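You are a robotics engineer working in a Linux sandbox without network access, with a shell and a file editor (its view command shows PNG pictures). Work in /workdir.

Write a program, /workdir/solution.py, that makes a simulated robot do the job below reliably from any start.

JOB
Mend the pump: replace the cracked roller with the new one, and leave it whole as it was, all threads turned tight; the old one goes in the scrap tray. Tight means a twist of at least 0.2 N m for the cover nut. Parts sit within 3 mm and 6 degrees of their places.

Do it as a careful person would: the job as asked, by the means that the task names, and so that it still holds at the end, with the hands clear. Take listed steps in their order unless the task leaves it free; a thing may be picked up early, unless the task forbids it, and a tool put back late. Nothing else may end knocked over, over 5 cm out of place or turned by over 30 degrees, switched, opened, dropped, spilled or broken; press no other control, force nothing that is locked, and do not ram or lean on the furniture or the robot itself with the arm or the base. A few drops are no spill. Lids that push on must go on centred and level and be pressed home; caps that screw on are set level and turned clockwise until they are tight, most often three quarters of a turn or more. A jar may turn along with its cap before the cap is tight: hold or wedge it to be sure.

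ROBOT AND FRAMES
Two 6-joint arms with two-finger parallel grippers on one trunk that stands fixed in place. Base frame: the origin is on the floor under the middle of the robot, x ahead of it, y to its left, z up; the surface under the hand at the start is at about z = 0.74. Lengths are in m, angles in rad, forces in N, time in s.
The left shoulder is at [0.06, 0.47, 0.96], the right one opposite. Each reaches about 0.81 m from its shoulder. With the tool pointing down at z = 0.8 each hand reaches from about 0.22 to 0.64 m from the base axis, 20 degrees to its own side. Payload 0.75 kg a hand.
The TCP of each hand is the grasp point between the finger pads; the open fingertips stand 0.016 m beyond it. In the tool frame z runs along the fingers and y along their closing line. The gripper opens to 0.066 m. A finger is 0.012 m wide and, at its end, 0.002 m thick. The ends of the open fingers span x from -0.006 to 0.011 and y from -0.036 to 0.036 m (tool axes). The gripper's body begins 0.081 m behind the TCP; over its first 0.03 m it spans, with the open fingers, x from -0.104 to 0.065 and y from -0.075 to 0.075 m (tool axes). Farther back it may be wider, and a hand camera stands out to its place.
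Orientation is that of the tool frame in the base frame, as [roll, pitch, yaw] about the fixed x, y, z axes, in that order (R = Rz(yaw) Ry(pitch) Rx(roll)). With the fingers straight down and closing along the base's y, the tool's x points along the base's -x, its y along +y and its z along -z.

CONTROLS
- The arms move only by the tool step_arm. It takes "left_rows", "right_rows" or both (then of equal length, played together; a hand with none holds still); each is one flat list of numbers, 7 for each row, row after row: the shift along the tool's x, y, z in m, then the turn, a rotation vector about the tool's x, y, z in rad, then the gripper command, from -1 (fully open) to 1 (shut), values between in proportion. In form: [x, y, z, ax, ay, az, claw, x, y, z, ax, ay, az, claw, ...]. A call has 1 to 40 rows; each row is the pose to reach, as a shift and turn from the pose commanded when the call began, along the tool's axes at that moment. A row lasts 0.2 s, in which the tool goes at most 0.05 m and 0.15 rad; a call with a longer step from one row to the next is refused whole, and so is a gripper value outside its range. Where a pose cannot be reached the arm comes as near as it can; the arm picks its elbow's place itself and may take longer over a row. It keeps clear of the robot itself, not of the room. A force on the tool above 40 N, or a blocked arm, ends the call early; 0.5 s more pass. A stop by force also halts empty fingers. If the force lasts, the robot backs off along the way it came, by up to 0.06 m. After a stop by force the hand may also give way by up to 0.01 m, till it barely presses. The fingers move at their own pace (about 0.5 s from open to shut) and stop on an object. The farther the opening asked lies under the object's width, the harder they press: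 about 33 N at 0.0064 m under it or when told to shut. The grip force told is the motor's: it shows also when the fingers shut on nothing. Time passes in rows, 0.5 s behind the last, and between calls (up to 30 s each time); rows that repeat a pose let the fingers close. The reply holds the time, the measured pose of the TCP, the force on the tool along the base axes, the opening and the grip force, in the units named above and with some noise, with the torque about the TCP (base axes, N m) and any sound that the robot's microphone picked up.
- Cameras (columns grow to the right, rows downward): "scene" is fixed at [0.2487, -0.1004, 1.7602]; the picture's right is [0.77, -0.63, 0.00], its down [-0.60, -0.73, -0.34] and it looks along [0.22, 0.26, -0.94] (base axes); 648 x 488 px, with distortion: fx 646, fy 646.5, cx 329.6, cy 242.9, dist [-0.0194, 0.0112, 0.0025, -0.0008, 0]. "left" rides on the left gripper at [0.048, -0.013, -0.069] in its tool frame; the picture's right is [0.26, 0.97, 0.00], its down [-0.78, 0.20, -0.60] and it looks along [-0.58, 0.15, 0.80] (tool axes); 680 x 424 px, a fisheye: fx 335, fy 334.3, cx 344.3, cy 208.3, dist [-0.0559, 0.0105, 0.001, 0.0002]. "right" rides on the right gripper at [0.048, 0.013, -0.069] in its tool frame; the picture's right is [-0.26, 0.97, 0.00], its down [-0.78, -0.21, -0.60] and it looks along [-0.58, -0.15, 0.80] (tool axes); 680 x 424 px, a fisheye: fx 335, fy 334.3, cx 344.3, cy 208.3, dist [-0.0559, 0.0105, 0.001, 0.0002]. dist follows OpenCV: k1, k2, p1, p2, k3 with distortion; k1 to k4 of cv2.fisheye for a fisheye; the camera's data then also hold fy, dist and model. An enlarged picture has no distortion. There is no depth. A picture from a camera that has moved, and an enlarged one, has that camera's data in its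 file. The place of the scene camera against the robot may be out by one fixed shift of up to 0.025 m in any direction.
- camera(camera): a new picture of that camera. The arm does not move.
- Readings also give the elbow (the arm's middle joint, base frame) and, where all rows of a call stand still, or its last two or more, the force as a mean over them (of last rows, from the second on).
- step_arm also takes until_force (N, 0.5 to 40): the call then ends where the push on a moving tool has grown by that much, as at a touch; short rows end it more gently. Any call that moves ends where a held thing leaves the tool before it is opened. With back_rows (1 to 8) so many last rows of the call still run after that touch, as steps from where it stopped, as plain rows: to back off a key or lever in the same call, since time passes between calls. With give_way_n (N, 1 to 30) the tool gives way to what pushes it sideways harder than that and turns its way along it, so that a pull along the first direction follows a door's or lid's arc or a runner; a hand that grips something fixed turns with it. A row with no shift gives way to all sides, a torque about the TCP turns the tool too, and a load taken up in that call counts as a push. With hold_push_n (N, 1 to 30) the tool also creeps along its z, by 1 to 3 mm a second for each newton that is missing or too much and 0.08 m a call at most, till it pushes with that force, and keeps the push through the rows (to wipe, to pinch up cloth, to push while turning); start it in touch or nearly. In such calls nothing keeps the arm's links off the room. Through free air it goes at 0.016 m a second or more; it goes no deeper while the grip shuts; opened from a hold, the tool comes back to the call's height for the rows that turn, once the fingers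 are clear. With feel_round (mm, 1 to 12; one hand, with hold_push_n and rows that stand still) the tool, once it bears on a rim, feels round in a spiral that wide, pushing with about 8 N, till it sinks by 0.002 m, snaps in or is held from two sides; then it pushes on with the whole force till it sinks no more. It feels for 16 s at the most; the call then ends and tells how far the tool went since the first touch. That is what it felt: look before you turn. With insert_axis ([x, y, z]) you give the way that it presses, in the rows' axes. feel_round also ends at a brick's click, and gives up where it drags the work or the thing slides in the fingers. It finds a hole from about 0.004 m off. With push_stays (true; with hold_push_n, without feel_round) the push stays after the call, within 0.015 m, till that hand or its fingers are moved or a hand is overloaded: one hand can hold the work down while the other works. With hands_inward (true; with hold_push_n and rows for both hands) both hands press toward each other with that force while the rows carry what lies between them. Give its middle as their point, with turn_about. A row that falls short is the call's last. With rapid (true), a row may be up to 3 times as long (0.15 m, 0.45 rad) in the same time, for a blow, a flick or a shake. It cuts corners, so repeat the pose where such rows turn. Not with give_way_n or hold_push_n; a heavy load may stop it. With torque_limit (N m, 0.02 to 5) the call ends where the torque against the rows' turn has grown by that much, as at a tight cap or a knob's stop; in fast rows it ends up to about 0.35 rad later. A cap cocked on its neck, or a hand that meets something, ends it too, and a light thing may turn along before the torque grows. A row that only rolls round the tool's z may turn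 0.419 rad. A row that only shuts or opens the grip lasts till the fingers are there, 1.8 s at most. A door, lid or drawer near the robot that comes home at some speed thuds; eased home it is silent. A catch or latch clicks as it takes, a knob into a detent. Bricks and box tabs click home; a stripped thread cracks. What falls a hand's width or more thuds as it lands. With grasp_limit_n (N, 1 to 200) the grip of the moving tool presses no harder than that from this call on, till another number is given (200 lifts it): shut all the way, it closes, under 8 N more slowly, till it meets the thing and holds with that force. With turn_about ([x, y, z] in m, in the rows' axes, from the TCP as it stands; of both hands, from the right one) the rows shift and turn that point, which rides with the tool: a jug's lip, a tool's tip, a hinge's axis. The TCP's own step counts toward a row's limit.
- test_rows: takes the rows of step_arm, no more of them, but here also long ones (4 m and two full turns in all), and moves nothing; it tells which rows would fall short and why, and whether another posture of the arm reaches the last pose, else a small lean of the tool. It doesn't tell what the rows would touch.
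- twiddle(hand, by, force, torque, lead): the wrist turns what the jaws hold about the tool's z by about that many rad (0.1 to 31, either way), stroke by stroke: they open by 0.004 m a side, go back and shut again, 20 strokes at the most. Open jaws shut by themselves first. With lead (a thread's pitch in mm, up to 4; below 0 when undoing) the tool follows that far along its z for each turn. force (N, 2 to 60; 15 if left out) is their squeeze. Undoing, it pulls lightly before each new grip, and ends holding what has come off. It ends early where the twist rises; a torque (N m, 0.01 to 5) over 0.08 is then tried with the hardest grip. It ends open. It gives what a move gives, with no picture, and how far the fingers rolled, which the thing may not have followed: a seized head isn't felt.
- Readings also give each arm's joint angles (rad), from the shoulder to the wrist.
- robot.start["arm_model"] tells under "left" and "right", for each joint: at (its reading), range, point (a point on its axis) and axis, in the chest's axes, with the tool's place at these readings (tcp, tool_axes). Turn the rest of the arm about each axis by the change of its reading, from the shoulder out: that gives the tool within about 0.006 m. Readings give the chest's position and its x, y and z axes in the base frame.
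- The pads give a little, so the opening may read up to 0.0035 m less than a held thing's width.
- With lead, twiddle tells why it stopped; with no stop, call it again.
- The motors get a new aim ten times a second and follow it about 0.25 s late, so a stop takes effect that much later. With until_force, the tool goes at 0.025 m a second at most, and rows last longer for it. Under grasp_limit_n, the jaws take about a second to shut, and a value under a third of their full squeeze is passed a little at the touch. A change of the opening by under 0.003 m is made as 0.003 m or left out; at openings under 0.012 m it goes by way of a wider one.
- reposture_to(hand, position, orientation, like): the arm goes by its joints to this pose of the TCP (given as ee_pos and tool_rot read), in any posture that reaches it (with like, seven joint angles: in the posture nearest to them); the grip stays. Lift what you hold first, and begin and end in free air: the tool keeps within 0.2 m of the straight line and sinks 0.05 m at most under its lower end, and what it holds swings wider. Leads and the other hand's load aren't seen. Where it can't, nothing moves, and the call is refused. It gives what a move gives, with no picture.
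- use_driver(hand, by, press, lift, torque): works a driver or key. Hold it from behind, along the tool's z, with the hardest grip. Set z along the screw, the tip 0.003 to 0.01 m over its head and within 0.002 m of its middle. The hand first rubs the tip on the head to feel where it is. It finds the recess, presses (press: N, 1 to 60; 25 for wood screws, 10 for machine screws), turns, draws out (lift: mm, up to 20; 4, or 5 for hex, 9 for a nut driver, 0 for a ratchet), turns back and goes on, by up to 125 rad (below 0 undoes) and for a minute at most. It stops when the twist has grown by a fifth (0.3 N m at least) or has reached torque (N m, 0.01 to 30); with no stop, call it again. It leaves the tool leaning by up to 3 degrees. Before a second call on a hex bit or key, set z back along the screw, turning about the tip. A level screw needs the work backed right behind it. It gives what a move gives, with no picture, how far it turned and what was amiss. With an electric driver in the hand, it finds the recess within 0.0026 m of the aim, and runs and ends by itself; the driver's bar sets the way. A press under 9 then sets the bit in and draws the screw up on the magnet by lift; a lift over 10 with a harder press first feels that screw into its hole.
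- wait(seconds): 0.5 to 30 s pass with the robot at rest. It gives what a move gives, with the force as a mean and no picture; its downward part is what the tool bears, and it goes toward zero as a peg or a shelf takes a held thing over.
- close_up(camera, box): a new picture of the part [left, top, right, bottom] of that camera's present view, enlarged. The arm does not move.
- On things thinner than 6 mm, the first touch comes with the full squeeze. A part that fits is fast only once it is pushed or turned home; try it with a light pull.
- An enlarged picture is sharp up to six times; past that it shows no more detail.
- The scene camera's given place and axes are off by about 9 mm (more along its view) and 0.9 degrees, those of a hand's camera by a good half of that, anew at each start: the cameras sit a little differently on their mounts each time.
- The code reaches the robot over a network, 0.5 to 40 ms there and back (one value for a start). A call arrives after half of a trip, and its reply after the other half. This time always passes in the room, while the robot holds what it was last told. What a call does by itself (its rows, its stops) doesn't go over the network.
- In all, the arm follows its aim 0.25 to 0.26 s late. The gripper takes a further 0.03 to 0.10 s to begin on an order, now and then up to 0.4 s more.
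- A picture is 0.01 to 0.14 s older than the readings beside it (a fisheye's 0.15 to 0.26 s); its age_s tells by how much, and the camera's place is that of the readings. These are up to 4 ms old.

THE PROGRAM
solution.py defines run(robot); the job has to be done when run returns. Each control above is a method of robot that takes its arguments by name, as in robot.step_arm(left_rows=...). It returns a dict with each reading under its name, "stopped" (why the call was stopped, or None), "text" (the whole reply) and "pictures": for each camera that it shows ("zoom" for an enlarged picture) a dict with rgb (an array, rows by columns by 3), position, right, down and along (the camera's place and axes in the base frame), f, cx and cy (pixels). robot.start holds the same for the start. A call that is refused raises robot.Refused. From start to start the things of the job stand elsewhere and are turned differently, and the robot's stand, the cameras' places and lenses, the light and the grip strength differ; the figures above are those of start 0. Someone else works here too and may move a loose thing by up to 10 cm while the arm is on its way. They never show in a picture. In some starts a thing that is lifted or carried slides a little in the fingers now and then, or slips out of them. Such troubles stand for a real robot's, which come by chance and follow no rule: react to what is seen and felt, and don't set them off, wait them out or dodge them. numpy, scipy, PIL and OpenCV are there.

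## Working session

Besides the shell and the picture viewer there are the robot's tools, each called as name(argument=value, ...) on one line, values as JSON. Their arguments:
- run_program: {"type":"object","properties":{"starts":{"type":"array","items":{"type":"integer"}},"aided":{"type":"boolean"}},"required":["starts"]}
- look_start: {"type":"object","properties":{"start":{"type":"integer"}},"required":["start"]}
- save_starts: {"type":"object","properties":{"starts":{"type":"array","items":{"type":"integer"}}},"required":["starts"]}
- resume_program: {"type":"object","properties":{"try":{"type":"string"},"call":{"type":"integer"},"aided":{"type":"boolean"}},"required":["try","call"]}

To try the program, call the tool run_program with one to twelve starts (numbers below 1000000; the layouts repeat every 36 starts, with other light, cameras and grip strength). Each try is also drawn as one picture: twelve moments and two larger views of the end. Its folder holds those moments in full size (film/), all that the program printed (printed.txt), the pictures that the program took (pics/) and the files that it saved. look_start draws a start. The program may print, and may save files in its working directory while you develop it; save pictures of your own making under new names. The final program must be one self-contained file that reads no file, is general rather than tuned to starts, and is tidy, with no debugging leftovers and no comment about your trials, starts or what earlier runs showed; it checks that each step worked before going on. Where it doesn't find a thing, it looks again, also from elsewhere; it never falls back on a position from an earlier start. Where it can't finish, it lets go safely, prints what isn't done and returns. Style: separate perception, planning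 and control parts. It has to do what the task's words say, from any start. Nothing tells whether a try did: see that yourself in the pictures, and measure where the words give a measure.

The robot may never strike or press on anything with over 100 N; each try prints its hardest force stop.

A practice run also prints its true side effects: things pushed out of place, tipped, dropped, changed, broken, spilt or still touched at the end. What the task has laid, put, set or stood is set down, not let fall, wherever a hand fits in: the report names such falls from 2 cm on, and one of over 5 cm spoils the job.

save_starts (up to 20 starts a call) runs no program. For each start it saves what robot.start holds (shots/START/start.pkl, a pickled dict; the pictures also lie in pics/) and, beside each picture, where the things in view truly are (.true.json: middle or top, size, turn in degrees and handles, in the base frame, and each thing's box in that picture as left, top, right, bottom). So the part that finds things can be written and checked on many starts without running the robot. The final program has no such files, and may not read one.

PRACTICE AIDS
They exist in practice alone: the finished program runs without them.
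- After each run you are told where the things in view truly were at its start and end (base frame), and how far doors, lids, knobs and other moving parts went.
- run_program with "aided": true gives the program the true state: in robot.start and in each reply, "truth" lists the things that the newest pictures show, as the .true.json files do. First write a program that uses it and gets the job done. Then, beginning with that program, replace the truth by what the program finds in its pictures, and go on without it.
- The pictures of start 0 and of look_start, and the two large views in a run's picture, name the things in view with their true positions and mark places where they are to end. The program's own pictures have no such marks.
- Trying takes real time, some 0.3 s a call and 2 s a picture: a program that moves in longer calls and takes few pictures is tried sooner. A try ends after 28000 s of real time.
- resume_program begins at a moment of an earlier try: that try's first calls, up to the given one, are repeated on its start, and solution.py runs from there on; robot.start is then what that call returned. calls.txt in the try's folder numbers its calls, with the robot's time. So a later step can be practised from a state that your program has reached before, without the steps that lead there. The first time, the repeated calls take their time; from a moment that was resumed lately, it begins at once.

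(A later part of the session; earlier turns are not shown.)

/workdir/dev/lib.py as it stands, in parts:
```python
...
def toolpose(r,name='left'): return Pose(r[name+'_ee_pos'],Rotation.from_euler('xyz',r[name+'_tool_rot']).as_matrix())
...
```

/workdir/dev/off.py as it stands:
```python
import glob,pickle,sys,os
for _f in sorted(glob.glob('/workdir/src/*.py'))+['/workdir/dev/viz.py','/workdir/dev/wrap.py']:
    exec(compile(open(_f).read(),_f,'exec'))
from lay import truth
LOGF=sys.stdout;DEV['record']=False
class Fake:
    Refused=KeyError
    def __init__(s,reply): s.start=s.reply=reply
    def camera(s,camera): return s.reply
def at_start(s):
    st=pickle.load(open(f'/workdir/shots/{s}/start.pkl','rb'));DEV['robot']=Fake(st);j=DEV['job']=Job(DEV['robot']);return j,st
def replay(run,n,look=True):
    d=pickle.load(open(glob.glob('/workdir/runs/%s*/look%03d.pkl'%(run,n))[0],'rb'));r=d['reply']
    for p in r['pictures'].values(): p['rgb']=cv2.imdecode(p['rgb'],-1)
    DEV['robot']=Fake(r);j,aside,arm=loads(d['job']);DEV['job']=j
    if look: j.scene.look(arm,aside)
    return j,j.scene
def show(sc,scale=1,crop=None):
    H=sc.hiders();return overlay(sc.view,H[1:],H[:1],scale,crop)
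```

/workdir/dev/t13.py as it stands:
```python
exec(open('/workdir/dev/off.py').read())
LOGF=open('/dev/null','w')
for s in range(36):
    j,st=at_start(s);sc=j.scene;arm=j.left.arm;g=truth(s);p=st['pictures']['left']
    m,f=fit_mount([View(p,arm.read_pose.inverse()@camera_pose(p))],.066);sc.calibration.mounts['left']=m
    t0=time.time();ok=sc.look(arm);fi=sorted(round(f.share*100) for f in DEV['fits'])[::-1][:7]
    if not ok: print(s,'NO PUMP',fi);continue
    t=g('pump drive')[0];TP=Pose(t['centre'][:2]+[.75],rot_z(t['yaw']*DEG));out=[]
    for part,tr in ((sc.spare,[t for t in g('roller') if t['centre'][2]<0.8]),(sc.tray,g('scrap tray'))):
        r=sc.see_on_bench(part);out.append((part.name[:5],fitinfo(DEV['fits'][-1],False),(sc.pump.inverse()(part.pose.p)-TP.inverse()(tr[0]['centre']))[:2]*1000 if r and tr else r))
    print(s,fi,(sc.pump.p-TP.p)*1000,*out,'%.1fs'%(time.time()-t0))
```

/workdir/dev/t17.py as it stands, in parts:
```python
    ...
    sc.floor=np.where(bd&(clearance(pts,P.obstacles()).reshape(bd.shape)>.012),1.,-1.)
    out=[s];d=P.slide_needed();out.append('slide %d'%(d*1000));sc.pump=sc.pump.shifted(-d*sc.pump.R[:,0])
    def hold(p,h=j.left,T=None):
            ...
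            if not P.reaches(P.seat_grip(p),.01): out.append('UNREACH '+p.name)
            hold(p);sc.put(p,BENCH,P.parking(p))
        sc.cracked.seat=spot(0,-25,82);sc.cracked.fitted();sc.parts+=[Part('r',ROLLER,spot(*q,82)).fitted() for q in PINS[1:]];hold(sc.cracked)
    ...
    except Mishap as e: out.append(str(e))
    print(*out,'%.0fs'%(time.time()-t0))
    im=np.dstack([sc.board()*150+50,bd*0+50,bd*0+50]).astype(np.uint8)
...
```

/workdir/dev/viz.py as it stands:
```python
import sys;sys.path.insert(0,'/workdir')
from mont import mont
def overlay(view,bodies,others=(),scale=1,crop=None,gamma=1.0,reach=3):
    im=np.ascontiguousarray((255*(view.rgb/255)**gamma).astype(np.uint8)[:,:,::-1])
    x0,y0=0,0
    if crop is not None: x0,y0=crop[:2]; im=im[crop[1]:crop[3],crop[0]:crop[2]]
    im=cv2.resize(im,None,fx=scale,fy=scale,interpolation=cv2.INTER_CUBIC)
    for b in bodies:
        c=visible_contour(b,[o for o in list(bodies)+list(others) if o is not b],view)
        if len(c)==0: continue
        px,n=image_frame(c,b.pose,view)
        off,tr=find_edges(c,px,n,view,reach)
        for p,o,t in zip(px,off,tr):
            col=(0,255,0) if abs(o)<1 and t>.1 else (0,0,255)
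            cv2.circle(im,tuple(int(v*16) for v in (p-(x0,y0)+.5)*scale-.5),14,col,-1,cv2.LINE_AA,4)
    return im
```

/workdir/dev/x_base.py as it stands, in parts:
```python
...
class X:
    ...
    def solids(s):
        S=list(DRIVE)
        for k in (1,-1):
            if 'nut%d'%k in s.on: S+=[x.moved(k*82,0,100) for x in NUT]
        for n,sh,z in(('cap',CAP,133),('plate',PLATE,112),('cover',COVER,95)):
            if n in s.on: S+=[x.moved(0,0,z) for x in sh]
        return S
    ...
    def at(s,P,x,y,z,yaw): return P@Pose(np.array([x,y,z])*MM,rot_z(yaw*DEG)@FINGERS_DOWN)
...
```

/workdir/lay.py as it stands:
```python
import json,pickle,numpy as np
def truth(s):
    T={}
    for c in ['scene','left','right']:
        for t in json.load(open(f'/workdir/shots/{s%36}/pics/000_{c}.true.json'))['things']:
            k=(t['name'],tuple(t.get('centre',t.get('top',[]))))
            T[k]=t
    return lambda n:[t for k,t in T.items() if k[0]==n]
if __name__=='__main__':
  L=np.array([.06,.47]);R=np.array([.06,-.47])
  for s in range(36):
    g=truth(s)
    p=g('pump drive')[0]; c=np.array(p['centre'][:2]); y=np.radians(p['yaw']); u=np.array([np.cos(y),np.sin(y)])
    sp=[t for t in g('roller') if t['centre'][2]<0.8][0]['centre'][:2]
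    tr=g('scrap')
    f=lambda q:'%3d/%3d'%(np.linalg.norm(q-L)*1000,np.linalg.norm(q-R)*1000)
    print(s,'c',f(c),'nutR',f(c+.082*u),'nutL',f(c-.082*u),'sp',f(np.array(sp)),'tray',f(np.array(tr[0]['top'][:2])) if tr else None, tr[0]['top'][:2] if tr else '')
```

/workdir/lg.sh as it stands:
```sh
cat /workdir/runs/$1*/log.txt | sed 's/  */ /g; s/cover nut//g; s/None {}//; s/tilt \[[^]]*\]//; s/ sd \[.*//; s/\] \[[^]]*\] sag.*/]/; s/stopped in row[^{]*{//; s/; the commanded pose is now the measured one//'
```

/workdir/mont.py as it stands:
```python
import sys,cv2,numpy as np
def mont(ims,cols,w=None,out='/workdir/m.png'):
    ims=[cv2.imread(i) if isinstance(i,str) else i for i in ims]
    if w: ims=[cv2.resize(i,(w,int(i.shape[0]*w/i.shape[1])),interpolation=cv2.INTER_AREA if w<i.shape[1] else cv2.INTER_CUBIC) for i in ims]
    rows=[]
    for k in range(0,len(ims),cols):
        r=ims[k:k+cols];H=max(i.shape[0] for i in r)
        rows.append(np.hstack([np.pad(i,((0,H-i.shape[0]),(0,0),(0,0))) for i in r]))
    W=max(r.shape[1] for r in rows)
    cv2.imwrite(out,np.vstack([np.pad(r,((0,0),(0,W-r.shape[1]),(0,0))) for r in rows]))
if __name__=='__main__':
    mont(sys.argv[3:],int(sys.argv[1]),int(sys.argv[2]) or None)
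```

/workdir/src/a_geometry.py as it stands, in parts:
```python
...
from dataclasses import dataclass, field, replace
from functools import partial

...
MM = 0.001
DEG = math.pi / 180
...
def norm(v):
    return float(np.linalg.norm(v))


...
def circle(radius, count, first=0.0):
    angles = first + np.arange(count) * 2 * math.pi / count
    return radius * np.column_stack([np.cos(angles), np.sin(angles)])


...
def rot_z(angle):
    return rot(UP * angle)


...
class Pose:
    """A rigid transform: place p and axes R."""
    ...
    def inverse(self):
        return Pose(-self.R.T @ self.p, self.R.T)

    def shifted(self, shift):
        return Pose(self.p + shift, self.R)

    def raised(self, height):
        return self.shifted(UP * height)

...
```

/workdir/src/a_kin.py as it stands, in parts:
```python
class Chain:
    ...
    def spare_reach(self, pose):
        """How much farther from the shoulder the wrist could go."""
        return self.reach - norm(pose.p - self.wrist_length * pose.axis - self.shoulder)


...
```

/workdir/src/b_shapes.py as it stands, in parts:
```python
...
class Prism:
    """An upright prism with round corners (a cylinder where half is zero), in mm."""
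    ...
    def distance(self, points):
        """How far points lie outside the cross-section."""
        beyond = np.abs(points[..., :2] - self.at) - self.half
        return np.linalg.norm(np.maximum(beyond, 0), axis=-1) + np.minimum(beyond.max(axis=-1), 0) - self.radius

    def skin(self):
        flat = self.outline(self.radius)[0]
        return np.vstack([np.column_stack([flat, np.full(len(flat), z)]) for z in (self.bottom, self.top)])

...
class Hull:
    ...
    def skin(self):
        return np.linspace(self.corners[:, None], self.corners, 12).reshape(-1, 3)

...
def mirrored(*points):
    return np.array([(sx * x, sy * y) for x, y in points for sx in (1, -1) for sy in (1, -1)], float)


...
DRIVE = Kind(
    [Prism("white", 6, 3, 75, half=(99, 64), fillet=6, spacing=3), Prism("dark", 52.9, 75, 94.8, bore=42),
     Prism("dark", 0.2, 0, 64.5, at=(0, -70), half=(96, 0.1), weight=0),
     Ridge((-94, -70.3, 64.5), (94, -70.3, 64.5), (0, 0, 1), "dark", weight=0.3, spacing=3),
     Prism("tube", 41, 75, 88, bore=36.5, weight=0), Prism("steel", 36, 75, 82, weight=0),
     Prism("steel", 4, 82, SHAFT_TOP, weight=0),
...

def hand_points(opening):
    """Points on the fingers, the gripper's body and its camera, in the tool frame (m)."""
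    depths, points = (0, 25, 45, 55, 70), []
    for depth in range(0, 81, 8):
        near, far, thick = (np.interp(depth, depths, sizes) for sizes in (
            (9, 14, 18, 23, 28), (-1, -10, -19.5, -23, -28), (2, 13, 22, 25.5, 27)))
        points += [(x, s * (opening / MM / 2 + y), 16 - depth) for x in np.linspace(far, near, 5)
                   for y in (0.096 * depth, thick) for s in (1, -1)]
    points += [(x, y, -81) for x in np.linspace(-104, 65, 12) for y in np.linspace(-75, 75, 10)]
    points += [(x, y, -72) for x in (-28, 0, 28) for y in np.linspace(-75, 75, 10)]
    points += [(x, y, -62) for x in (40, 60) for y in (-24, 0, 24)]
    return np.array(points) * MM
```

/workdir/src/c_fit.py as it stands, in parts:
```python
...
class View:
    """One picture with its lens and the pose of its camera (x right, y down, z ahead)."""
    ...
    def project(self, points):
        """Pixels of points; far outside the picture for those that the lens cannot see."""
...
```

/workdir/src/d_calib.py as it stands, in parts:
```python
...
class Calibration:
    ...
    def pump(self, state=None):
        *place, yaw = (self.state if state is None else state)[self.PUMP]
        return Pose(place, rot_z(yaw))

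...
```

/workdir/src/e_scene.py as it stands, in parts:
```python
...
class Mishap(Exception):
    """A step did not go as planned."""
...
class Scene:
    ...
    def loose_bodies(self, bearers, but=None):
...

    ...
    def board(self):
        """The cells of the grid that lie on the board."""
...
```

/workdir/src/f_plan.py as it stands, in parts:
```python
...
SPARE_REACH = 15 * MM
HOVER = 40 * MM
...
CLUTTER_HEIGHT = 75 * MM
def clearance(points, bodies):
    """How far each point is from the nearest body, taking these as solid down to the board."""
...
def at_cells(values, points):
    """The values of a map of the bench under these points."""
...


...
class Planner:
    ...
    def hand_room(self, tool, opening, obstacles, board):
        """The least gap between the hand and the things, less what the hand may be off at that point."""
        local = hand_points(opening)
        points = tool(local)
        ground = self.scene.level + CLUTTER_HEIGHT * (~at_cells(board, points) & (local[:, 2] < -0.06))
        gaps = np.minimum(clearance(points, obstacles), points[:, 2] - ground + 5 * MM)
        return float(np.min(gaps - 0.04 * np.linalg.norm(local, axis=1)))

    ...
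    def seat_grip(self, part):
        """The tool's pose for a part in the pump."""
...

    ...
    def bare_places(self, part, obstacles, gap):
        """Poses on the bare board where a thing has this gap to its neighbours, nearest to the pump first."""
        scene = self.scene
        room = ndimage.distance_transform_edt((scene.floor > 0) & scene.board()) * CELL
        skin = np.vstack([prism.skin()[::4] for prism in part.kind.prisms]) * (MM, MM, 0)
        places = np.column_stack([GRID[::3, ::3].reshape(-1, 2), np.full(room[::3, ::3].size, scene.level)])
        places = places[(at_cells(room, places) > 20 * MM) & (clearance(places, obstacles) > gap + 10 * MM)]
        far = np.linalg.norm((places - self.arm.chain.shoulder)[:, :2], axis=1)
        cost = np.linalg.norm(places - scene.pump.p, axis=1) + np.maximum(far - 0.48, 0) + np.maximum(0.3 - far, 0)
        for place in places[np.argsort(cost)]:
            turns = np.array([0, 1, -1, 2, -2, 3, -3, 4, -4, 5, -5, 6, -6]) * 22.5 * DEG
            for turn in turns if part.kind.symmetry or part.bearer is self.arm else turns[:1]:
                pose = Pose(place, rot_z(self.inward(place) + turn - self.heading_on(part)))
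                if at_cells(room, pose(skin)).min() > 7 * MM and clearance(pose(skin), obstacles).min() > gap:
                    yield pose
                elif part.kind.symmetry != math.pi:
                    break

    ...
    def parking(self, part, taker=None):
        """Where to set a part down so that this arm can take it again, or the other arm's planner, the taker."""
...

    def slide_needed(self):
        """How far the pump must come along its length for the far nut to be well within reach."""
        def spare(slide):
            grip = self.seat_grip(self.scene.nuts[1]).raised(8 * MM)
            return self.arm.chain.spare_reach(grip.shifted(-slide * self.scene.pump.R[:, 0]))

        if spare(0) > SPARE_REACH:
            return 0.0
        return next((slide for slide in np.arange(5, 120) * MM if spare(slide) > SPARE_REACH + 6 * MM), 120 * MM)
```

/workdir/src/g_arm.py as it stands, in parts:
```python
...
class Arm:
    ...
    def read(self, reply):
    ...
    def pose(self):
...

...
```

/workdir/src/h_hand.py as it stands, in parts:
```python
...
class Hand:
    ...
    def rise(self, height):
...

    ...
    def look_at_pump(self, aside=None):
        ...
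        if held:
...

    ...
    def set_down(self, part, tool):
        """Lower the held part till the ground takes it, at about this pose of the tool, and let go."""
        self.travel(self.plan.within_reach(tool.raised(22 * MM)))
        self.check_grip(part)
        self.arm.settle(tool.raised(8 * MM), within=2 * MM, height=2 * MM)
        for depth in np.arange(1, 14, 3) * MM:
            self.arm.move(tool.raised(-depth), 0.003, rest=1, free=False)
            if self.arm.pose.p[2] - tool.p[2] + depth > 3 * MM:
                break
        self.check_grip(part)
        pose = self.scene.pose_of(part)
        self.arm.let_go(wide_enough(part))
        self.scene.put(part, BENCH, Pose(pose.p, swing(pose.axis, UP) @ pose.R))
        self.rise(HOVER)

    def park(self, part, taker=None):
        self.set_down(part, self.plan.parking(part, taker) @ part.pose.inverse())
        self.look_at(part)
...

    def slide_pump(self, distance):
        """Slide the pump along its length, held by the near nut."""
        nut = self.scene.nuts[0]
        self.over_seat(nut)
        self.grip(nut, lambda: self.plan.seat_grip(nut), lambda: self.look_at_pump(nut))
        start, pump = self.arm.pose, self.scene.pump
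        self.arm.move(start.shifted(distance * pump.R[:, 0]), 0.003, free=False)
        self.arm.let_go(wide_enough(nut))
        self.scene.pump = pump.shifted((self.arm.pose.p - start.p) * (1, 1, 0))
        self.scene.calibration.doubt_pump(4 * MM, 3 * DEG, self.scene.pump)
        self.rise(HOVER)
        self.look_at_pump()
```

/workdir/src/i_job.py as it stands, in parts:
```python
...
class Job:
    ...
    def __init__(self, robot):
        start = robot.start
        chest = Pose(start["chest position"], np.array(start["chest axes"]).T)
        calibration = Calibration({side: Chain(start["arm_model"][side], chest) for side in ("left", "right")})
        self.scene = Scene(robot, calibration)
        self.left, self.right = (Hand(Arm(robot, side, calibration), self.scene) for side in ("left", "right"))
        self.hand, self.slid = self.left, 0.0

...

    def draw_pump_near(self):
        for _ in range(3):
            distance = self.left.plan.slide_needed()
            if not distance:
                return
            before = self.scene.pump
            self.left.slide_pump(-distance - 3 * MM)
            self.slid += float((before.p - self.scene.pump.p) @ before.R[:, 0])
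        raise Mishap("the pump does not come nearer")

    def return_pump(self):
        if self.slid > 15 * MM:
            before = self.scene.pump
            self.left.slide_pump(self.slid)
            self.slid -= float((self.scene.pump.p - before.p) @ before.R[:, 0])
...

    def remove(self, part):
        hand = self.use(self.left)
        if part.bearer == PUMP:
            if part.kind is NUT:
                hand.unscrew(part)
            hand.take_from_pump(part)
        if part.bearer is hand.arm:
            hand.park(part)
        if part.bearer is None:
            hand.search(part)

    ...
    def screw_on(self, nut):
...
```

View /workdir/m.png

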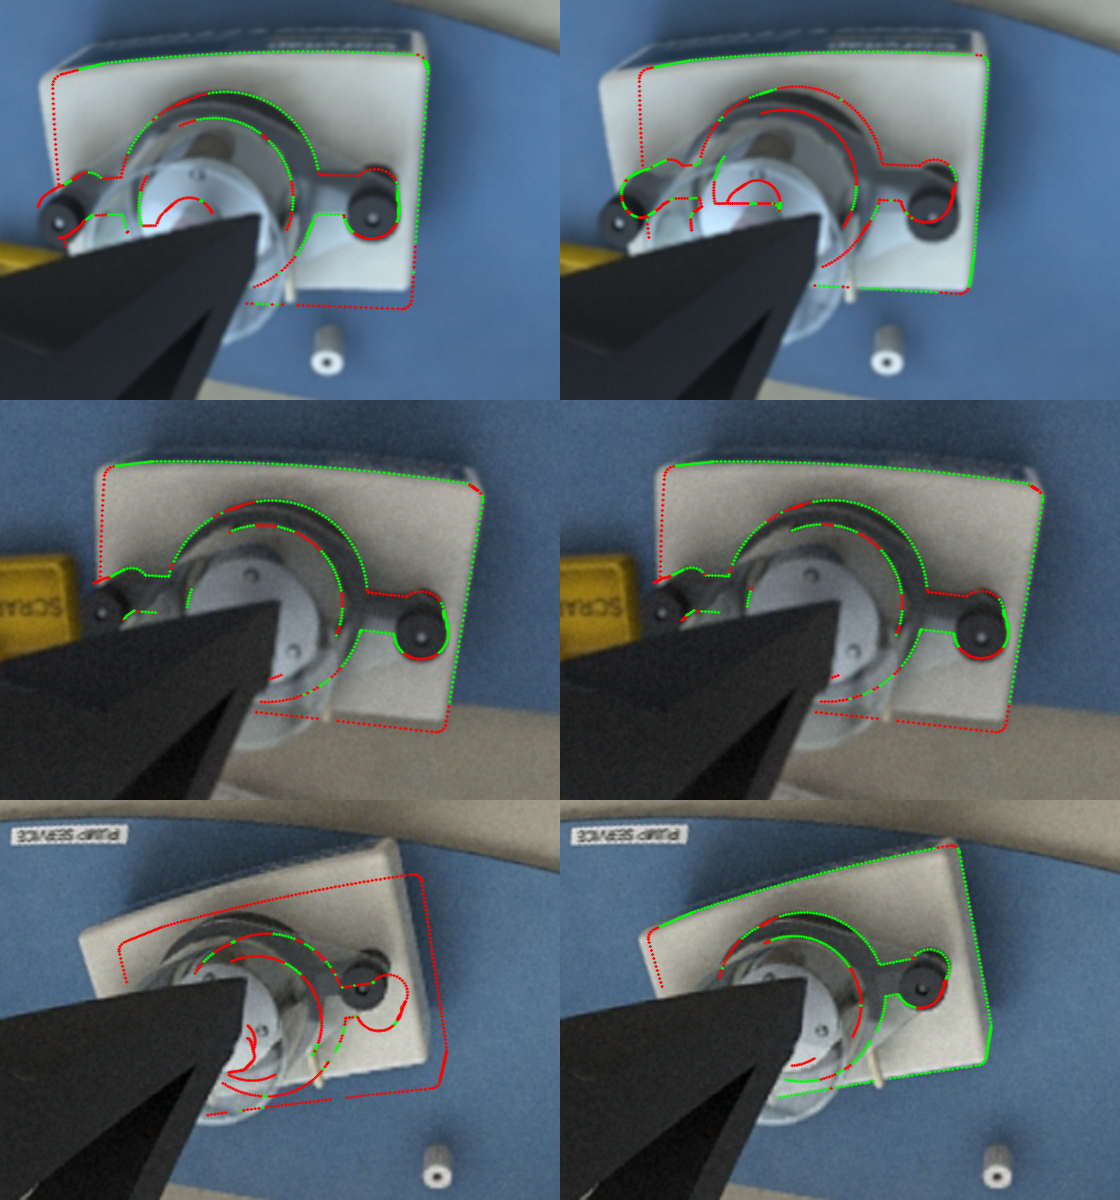

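```bash
cd /workdir; python3 - <<'E'
def sub(f,a,b):
    s=open(f).read();assert a in s,(f,a);open(f,'w').write(s.replace(a,b,1))
sub('src/b_shapes.py','Prism("dark", 0.2, 0, 64.5, at=(0, -70), half=(96, 0.1), weight=0)','Prism("dark", 0.01, 0, 15, at=(0, -70), half=(103, 1.5), weight=0)')
E
python3 dev/t13.py 2>&1 | sed "s/array//g;s/'//g" | cut -c1-12 | paste - - - - - -; timeout 200 python3 -m cProfile -s cumtime dev/t17.py 1 2>&1 | head -40 | cut -c1-130
```

```text
0 [92] [ 1.7	1 [95] [2.3 	2 [91] [-1.1	3 [88] [-5.6	4 [93] [ 1.6	5 [90] [ 0.4
6 [93] [-0.9	7 [91] [4.  	8 [88] [-3.7	9 [93] [-5.3	10 [85] [-3.	11 [95] [-4.
12 [85] [-20	13 [92] [-3.	14 [87] [2.4	15 [93] [-4.	16 [84] [-2.	17 [88] [-2.
18 [90] [0.2	19 [91] [1. 	20 [87] [ 3.	21 [88] [-8.	22 [94] [2.4	23 [87] [-0.
24 [89] [-8.	25 [92] [-1.	26 [93] [-3.	27 [76] [2.7	28 [87] [-0.	29 [88] [ 0.
30 NO PUMP [	31 [88] [-6.	32 [86] [ 4.	33 [90] [-11	34 [89] [-5.	35 [84] [-4.
1 slide 0 L13 spare 0 h-90 room 2 28s
         17046133 function calls (17029987 primitive calls) in 28.494 seconds

   Ordered by: cumulative time

   ncalls  tottime  percall  cumtime  percall filename:lineno(function)
    419/1    0.006    0.000   28.494   28.494 {built-in method builtins.exec}
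        1    0.004    0.004   28.494   28.494 t17.py:1(<module>)
      9/7    0.000    0.000   27.628    3.947 wrap.py:52(g)
      7/5    0.043    0.006   27.332    5.466 f_plan.py:155(parking)
    17623    5.148    0.000   20.953    0.001 f_plan.py:18(clearance)
     8510    0.198    0.000   18.364    0.002 f_plan.py:82(hand_room)
   571677    5.966    0.000   14.931    0.000 b_shapes.py:32(distance)
     8622    0.090    0.000    8.236    0.001 f_plan.py:134(bare_places)
  1195546    6.849    0.000    6.849    0.000 {method 'reduce' of 'numpy.ufunc' objects}
   573236    0.192    0.000    4.862    0.000 {method 'max' of 'numpy.ndarray' objects}
   573236    0.118    0.000    4.670    0.000 _methods.py:41(_amax)
     8510    0.886    0.000    4.279    0.001 b_shapes.py:290(hand_points)
   598767    1.601    0.000    4.220    0.000 _linalg.py:2623(norm)
   229770    1.193    0.000    1.719    0.000 function_base.py:26(linspace)
   374440    0.181    0.000    1.056    0.000 b_shapes.py:294(<genexpr>)
       57    0.002    0.000    0.890    0.016 __init__.py:1(<module>)
   280830    0.265    0.000    0.849    0.000 _function_base_impl.py:1527(interp)
   375716    0.730    0.000    0.730    0.000 {built-in method numpy.array}
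    29458    0.313    0.000    0.660    0.000 f_plan.py:31(at_cells)
   141681    0.542    0.000    0.562    0.000 a_geometry.py:82(__call__)
     8445    0.034    0.000    0.501    0.000 a_geometry.py:69(angle_between)
     9812    0.152    0.000    0.475    0.000 numeric.py:1556(cross)
   114580    0.235    0.000    0.369    0.000 a_geometry.py:85(inverse)
        1    0.000    0.000    0.349    0.349 <string>:1(<module>)
    490/9    0.002    0.000    0.320    0.036 <frozen importlib._bootstrap>:1349(_find_and_load)
    489/9    0.001    0.000    0.320    0.036 <frozen importlib._bootstrap>:1304(_find_and_load_unlocked)
    470/9    0.001    0.000    0.319    0.035 <frozen importlib._bootstrap>:911(_load_unlocked)
    382/8    0.001    0.000    0.319    0.040 <frozen importlib._bootstrap_external>:1017(exec_module)
  1162/21    0.004    0.000    0.318    0.015 <frozen importlib._bootstrap>:480(_call_with_frames_removed)
        1    0.000    0.000    0.316    0.316 a_geometry.py:1(<module>)
   280830    0.298    0.000    0.298    0.000 {built-in method numpy._core._multiarray_umath.interp}
        1    0.001    0.001    0.294    0.294 f_plan.py:181(scrap_pose)
    29437    0.082    0.000    0.294    0.000 numeric.py:1482(moveaxis)
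       33    0.001    0.000    0.288    0.009 f_plan.py:114(grasp)
```

```bash
cd /workdir; python3 - <<'E'
def sub(f,a,b):
    s=open(f).read();assert a in s,(f,a);open(f,'w').write(s.replace(a,b,1))
sub('src/f_plan.py','''        ground = self.scene.level + CLUTTER_HEIGHT * (~at_cells(board, points) & (local[:, 2] < -0.06))
        gaps = np.minimum(clearance(points, obstacles), points[:, 2] - ground + 5 * MM)
''','''        height = points[:, 2] - self.scene.level
        over_clutter = ~at_cells(board, points) & (local[:, 2] < -0.06)
        gaps = np.minimum(clearance(points, obstacles), np.where(over_clutter, height - CLUTTER_HEIGHT, 10 * height))
''')
sub('src/f_plan.py','''        for place in places[np.argsort(cost)]:''','''        for place in places[np.argsort(cost)][np.sort(cost) < np.inf]:''')
sub('src/f_plan.py','''        cost = np.linalg.norm(places - scene.pump.p, axis=1) + np.maximum(far - 0.48, 0) + np.maximum(0.3 - far, 0)
''','''        cost = np.linalg.norm(places - scene.pump.p, axis=1) + np.maximum(far - 0.48, 0) + np.maximum(0.3 - far, 0)
        cost[far > 0.63] = np.inf
''')
sub('src/b_shapes.py','def hand_points(opening):','@cache\ndef hand_points(opening):')
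sub('src/a_geometry.py','import partial','import cache, partial')
sub('src/b_shapes.py','''        beyond = np.abs(points[..., :2] - self.at) - self.half
        return np.linalg.norm(np.maximum(beyond, 0), axis=-1) + np.minimum(beyond.max(axis=-1), 0) - self.radius''','''        x, y = (np.abs(points[:, k] - self.at[k]) - self.half[k] for k in (0, 1))
        return np.hypot(np.maximum(x, 0), np.maximum(y, 0)) + np.minimum(np.maximum(x, y), 0) - self.radius''')
E
sh lg.sh 021 | grep -A1 "^down\|^grip" | head -24 | cut -c1-150; timeout 500 python3 -u dev/t17.py
```

```text
grip t=322.8 p [-82.35 0.07 126.67]  yaw -0.1 w 24.0 sq 32.0 F [0. 0.8 2.5] [-0.05 -0.06 0.01] 
lift t=325.3 p [-83.41 -1.14 143.19]  yaw -0.0 w 24.0 sq 32.0 F [-0.3 -0.3 -2.4] [-0.06 -0.12 -0.01] 
--
down t=337.2 p [-316.03 83.14 19.78]  yaw 96.1 w 24.0 sq 32.6 F [0.3 0.1 5.3] [-0.02 0.12 0.04] 
down t=338.9 p [-316.04 83.24 19.68]  yaw 96.1 w 24.0 sq 32.5 F [-3.4 0.2 9.6] [-0.07 0.17 0.03] 
down t=340.6 p [-316.15 83.54 19.6 ]  yaw 96.1 w 24.0 sq 32.8 F [-5.2 1.2 16.1] [-0.02 0.23 0.02] 
[' [-316. 88. 8.] y111 t0', ' [ 81. -1. 108.] y-95 t0']
--
grip t=501.1 p [ 82.11 0.2 128.33]  yaw -180.0 w 24.0 sq 32.4 F [ 0.9 -1.5 -0.3] [ 0.12 0.13 -0.01] 
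lift t=502.4 p [ 82. 0.19 128.72]  yaw -180.0 w 24.0 sq 32.3 F [-0.6 0.4 -1.1] [-0.1 -0.04 0.01] 
--
down t=516.8 p [-271.56 127.44 21.21]  yaw 96.3 w 24.0 sq 32.6 F [-5.9 1.8 7. ] [0.02 0.19 0.05] 
down t=518.5 p [-271.61 127.94 21.12]  yaw 96.3 w 24.0 sq 32.1 F [-5.7 0.4 10.3] [0.05 0.26 0.07] 
down t=520.5 p [-271.59 128.84 20.83]  yaw 96.5 w 24.0 sq 32.4 F [-11.8 2.4 14.7] [0.1 0.11 0.03] 
[' [-316. 90. 8.] y111 t0', ' [-269. 134. 8.] y12 t0']
--
grip t=537.2 p [ 0.21 0.38 178.06]  yaw 0.1 w 13.2 sq 33.1 F [ 0.7 -0.9 6.5] [ 0.12 0.09 -0.07] 
lift t=538.6 p [ -0.45 -0.18 178.24]  yaw 0.1 w 13.2 sq 32.8 F [ 1.8 -1.4 -2.4] [-0.15 -0.04 0.02] 
--
down t=559.1 p [-245.01 -67.77 85.05]  yaw 96.3 w 13.2 sq 33.3 F [1.3 0.4 1. ] [-0.01 0.08 0.02] 
down t=560.4 p [-245.01 -67.48 82.93]  yaw 96.3 w 13.2 sq 33.6 F [0.9 0.5 5.1] [-0.05 0.44 -0.02] 
down t=561.8 p [-245.01 -66.98 82.25]  yaw 96.3 w 13.2 sq 33.4 F [-0.3 0.5 11.7] [0.02 0.47 0. ] 
['pump cover [-245. -64. 39.] y1 t0']
0 slide 0 hand0 Rg0 R3 spare 0 h0 room 17 8s
1 slide 0 L13 spare 0 h-90 room 2 5s
2 slide 0 L14 spare 0 h0 room 17 2s
3 slide 0 L12 spare 0 h0 room 22 5s
4 slide 0 L18 spare 0 h0 room 21 4s
5 slide 0 L21 spare 0 h15 room 21 6s
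6 slide 0 L16 spare 0 h0 room 32 6s
7 slide 0 L31 spare 0 h119 room 10 3s
8 slide 44 hand0 Rg0 R18 spare 0 h0 room 23 4s
9 slide 0 L10 spare 0 h0 room 24 2s
10 slide 0 L22 spare 0 h45 room 15 3s
11 slide 25 L19 spare 0 h119 room 8 2s
12 slide 37 hand0 Rg0 R3 spare 0 h0 room 17 4s
13 slide 0 L0 spare 0 h0 room 9 2s
14 slide 0 hand0 Rg6 R6 spare 0 h0 room 25 3s
15 slide 11 hand0 Rg0 R0 spare 0 h0 room 10 8s
16 slide 0 L24 spare 0 h-45 room 10 1s
17 slide 0 L9 spare 0 h15 room 10 2s
18 slide 0 hand0 Rg0 R0 spare 6 h-60 room 7 2s
19 slide 0 L10 spare 12 h0 room 8 2s
20 slide 0 L25 spare 0 h0 room 21 2s
21 slide 0 L19 spare 0 h-59 room 9 2s
22 slide 0 L0 spare 0 h0 room 24 2s
23 slide 0 L3 spare 0 h0 room 7 3s
24 slide 0 hand0 Rg12 R11 NO SPARE GRASP 5s
25 slide 0 L26 spare 0 h0 room 24 2s
26 slide 0 L15 spare 6 h29 room 8 4s
27 slide 16 hand0 Rg0 R0 spare 0 h0 room 10 5s
28 slide 60 hand7 Rg0 NO R spare 0 h0 room 27 10s
29 slide 57 hand0 Rg0 R0 spare 0 h0 room 15 3s
30 slide 0 L1 spare 0 h0 room 19 3s
31 slide 23 hand0 Rg0 R0 spare 0 h0 room 27 2s
32 slide 0 L12 spare 0 h0 room 24 2s
33 slide 0 L0 spare 0 h0 room 39 1s
34 slide 0 hand0 Rg0 R2 spare 0 h0 room 11 2s
35 slide 50 hand0 Rg0 R1 NO SPARE GRASP 4s
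```

View /workdir/m.png

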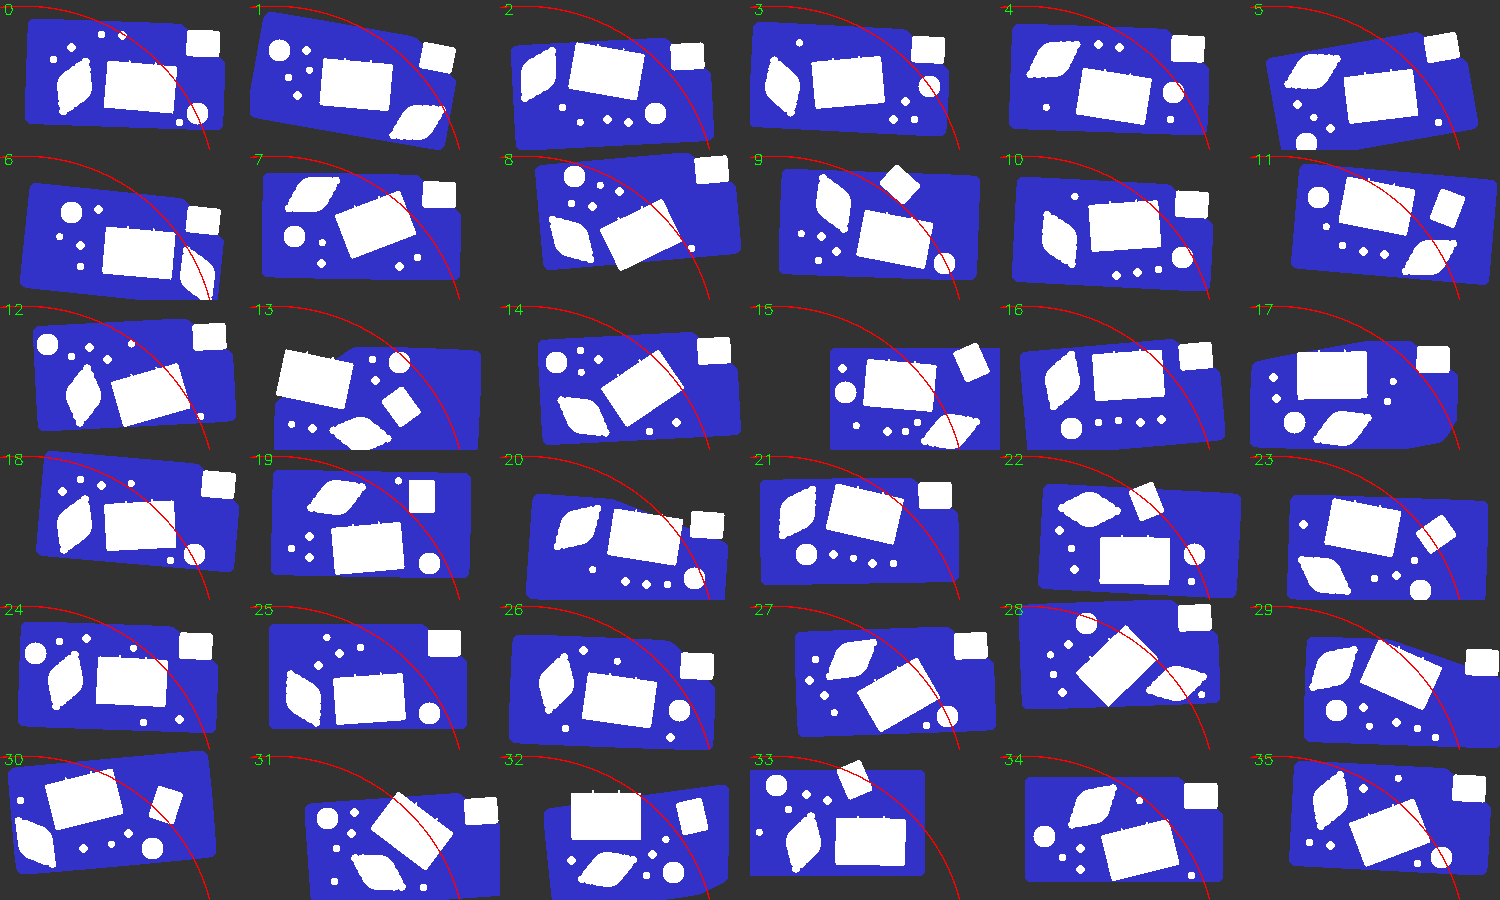

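```bash
cd /workdir; python3 - <<'E'
exec(open('/workdir/dev/off.py').read())
def tp(t): return Pose(t.get('centre',t.get('top'))[:2]+[.75],rot_z(t['yaw']*DEG))
for s,d in ((8,44),(11,25),(12,37),(15,11),(27,16),(28,60),(29,57),(31,23),(35,50)):
    g=truth(s);P=tp(g('pump drive')[0]);B=tp(g('blue kit board')[0]);out=[]
    for k in (0,d):
        c=B.inverse()(P(np.column_stack([mirrored((105,70))-(k,0),np.zeros(4)])*MM))*1000;out.append(round(160-abs(c[:,1]).max()))
    print(s,d,out)
E
python3 mont.py 2 700 shots/{9,31,35,22}/pics/000_scene.png; python3 - <<'E'
import cv2,numpy as np
a=cv2.imread('/workdir/shots/9/pics/000_scene.png')[20:220,330:530];b=cv2.imread('/workdir/shots/29/pics/000_scene.png')[130:330,190:390];c=cv2.imread('/workdir/shots/35/pics/000_scene.png')[190:390,150:350];d=cv2.imread('/workdir/shots/31/pics/000_scene.png')[20:220,300:500]
f=lambda x:cv2.resize((255*(x/255)**.6).astype(np.uint8),None,fx=2.5,fy=2.5,interpolation=cv2.INTER_CUBIC)
cv2.imwrite('/workdir/m.png',np.hstack([f(x) for x in (a,b,c,d)]))
E
```

```text
8 44 [-4, -20]
11 25 [32, 29]
12 37 [11, 3]
15 11 [38, 37]
27 16 [15, 8]
28 60 [33, 2]
29 57 [24, 3]
31 23 [-1, -16]
35 50 [31, 10]
```

View /workdir/m.png

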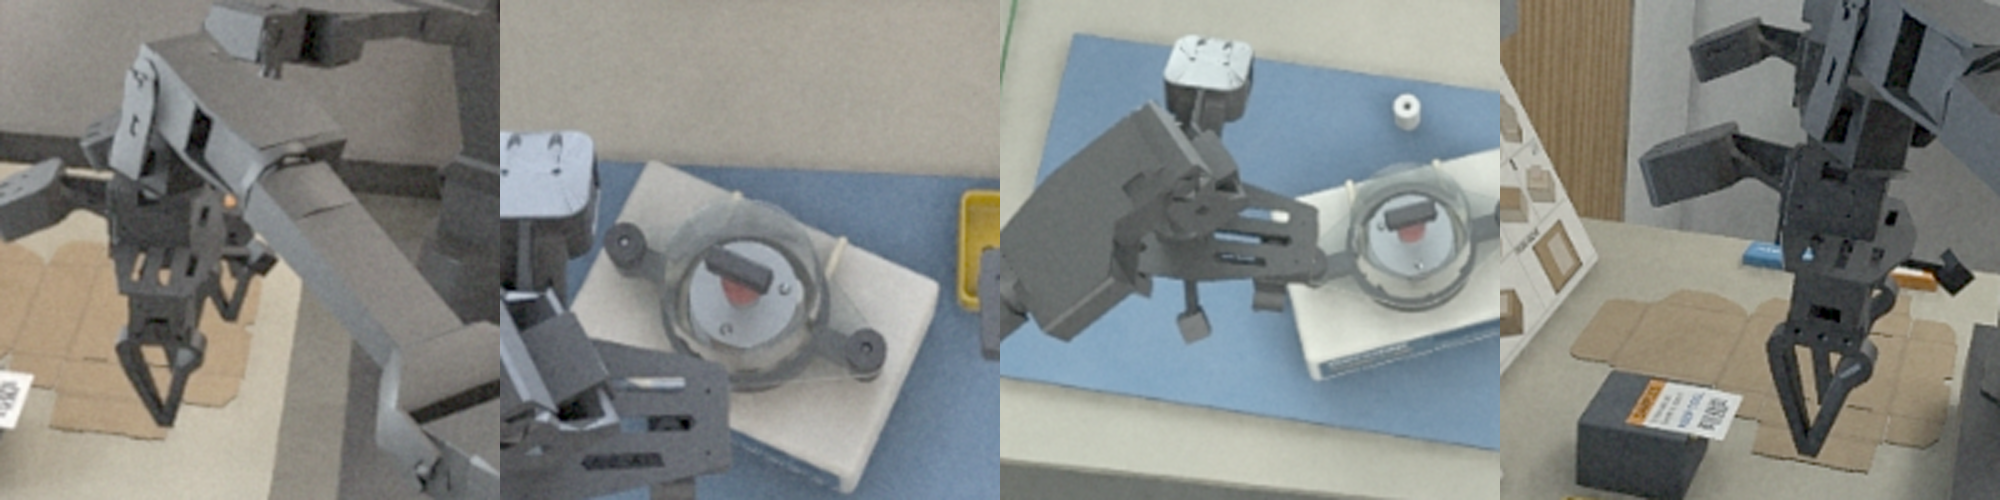

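```bash
cd /workdir; python3 - <<'E'
def sub(f,a,b):
    s=open(f).read();assert a in s,(f,a);open(f,'w').write(s.replace(a,b,1))
sub('src/b_shapes.py','''    points += [(x, y, -81) for x in np.linspace(-104, 65, 12) for y in np.linspace(-75, 75, 10)]
    points += [(x, y, -72) for x in (-28, 0, 28) for y in np.linspace(-75, 75, 10)]
    points += [(x, y, -62) for x in (40, 60) for y in (-24, 0, 24)]
''','''    for xs, half_width, z in (((-32, 32), 75, -72), ((-104, -40), 28, -95), ((40, 65), 24, -61)):
        points += [(x, y, z) for x in np.linspace(*xs, 6) for y in np.linspace(-half_width, half_width, half_width // 6)]
''')
s=open('src/f_plan.py').read();a=s.index('    def slide_needed')
s=s[:a]+'''    def slide_needed(self):
        """The shift of the pump, mostly along its length, that brings the far nut well within reach; None if it is."""
        scene, chain = self.scene, self.arm.chain
        grip = self.seat_grip(scene.nuts[1]).raised(8 * MM)
        if chain.spare_reach(grip) > SPARE_REACH:
            return None
        inside = ndimage.distance_transform_edt(scene.board()) * CELL
        rim = scene.pump(DRIVE.solids[0].skin() * (MM, MM, 0))
        options = []
        for turn in np.arange(-45, 46, 15) * DEG:
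            shifts = np.outer(np.arange(5, 100) * MM, rot_z(turn) @ -scene.pump.R[:, 0])
            shift = next((s for s in shifts if chain.spare_reach(grip.shifted(s)) > SPARE_REACH + 9 * MM), shifts[-1])
            overhang = np.mean(at_cells(inside, rim + shift) < 3 * MM)
            crowding = max(0.0, 25 * MM - clearance(rim + shift, scene.loose_bodies((BENCH,))).min())
            options.append((norm(shift) + 0.03 * abs(turn) + 0.5 * overhang + 3 * crowding, shift))
        return min(options, key=lambda option: option[0])[1]
'''
s=s.replace("np.maximum(far - 0.48, 0) + np.maximum(0.3 - far, 0)","3 * np.maximum(far - 0.49, 0) + np.maximum(0.3 - far, 0)")
open('src/f_plan.py','w').write(s)
sub('src/h_hand.py','''    def slide_pump(self, distance):
        """Slide the pump along its length, held by the near nut."""''','''    def slide_pump(self, shift):
        """Slide the pump on the board, held by the near nut; tells how far it went."""''')
sub('src/h_hand.py','start.shifted(distance * pump.R[:, 0])','start.shifted(shift * (1, 1, 0))')
sub('src/h_hand.py','''        self.rise(HOVER)
        self.look_at_pump()
''','''        self.rise(HOVER)
        self.look_at_pump()
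        return self.scene.pump.p - pump.p
''')
s=open('src/i_job.py').read();a=s.index('    def draw_pump_near');b=s.index('    def remove')
s=s[:a]+'''    def draw_pump_near(self):
        for _ in range(3):
            shift = self.left.plan.slide_needed()
            if shift is None:
                return
            self.slid += self.left.slide_pump(shift)
        raise Mishap("the pump does not come nearer")

    def return_pump(self):
        if norm(self.slid) > 15 * MM:
            self.slid += self.left.slide_pump(-self.slid)
            self.screw_on(self.scene.nuts[0])

'''+s[b:]
open('src/i_job.py','w').write(s.replace('self.left, 0.0','self.left, np.zeros(3)'))
sub('dev/t17.py',"out.append('slide %d'%(d*1000));sc.pump=sc.pump.shifted(-d*sc.pump.R[:,0])","d=np.zeros(3) if d is None else d;out.append('slide %s'%(d@sc.pump.R*1000)[:2].round() if norm(d) else '');sc.pump=sc.pump.shifted(d)")
sub('dev/t17.py',"sc.put(p,BENCH,P.parking(p))","sc.put(p,BENCH,P.parking(p));far=max(far,norm(p.pose.p[:2]-(.06,.47)))")
sub('dev/t17.py',"    try:\n","    far=0\n    try:\n")
sub('dev/t17.py',"print(*out,","print(*out,'far %d'%(far*1000),")
E
python3 - <<'E'
exec(open('/workdir/dev/off.py').read())
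ims=[]
for s,side,box in ((31,'left',(290,10)),(9,'left',(310,30)),(35,'right',(340,190)),(11,'right',(300,110))):
    st=pickle.load(open(f'/workdir/shots/{s}/start.pkl','rb'));v=View(st['pictures']['scene']);T=toolpose(st,side)
    im=cv2.resize((255*(v.rgb/255)**.6).astype(np.uint8)[:,:,::-1],None,fx=2.5,fy=2.5,interpolation=cv2.INTER_CUBIC)
    for p in v.project(T(hand_points(.066))): cv2.circle(im,tuple((p*2.5).astype(int)),1,(0,0,255),-1)
    c=(v.project(T((0,0,-.06)))*2.5).astype(int);im=cv2.copyMakeBorder(im,250,250,250,250,0);ims.append(im[c[1]:c[1]+500,c[0]:c[0]+500])
mont(ims,4,500);os.rename('/workdir/m.png','/workdir/m2.png')
E
timeout 500 python3 -u dev/t17.py | paste - - 
```

```text
0  hand0 Rg0 R3 spare 0 h0 room 17 far 584 7s	1  L13 spare 0 h-75 room 6 far 491 3s
2  L14 spare 0 h0 room 29 far 461 1s	3  L12 spare 0 h0 room 22 far 562 4s
4  L18 spare 0 h0 room 14 far 550 2s	5  L21 spare 0 h0 room 27 far 560 3s
6  L21 spare 0 h0 room 43 far 569 6s	7  L26 spare 0 h0 room 13 far 486 3s
8 slide [-58.  33.] there is no room to set down the roller plate far 586 2s	9  L10 spare 0 h0 room 24 far 588 1s
10  L22 spare 0 h45 room 14 far 491 5s	11 slide [-21.  -6.] L19 spare 0 h-29 room 9 far 545 2s
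12 slide [-40.   0.] hand0 Rg0 R3 spare 0 h0 room 23 far 487 5s	13  L0 spare 0 h0 room 11 far 488 1s
14  hand0 Rg6 R6 spare 0 h0 room 24 far 499 2s	15 slide [-15.  -0.] hand0 Rg18 R17 spare 0 h0 room 28 far 579 10s
16  L24 spare 0 h0 room 11 far 484 1s	17  L9 spare 0 h0 room 14 far 445 1s
18  hand0 Rg0 R0 spare 6 h-75 room 7 far 588 2s	19  L10 spare 12 h0 room 8 far 490 1s
20  L25 spare 0 h0 room 26 far 471 2s	21  L24 spare 0 h-15 room 16 far 449 1s
22  L0 spare 0 h0 room 22 far 553 1s	23  L3 spare 0 h0 room 19 far 488 3s
24  L30 NO SPARE GRASP far 547 4s	25  L26 spare 0 h0 room 24 far 489 1s
26  L15 spare 0 h-150 room 2 far 485 2s	27 slide [-19.   0.] hand0 Rg0 R0 spare 0 h0 room 25 far 580 4s
28 slide [-63.  -0.] hand7 Rg0 NO R spare 0 h0 room 27 far 577 12s	29 slide [-43. -12.] hand0 Rg0 R0 spare 0 h0 room 14 far 449 3s
30  L1 spare 0 h0 room 21 far 507 4s	31 slide [-9. -9.] hand0 Rg0 R0 spare 0 h0 room 24 far 460 1s
32  L12 spare 0 h0 room 24 far 492 2s	33  L0 spare 0 h0 room 39 far 488 1s
34  L30 spare 0 h0 room 11 far 477 2s	35 slide [-53.  -0.] hand0 Rg0 R2 spare 17 h-15 room 4 far 575 2sTraceback (most recent call last):
  File "<stdin>", line 4, in <module>
NameError: name 'toolpose' is not defined
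```

View /workdir/m2.png

```text
The path /workdir/m2.png does not exist. Please provide a valid path.
```

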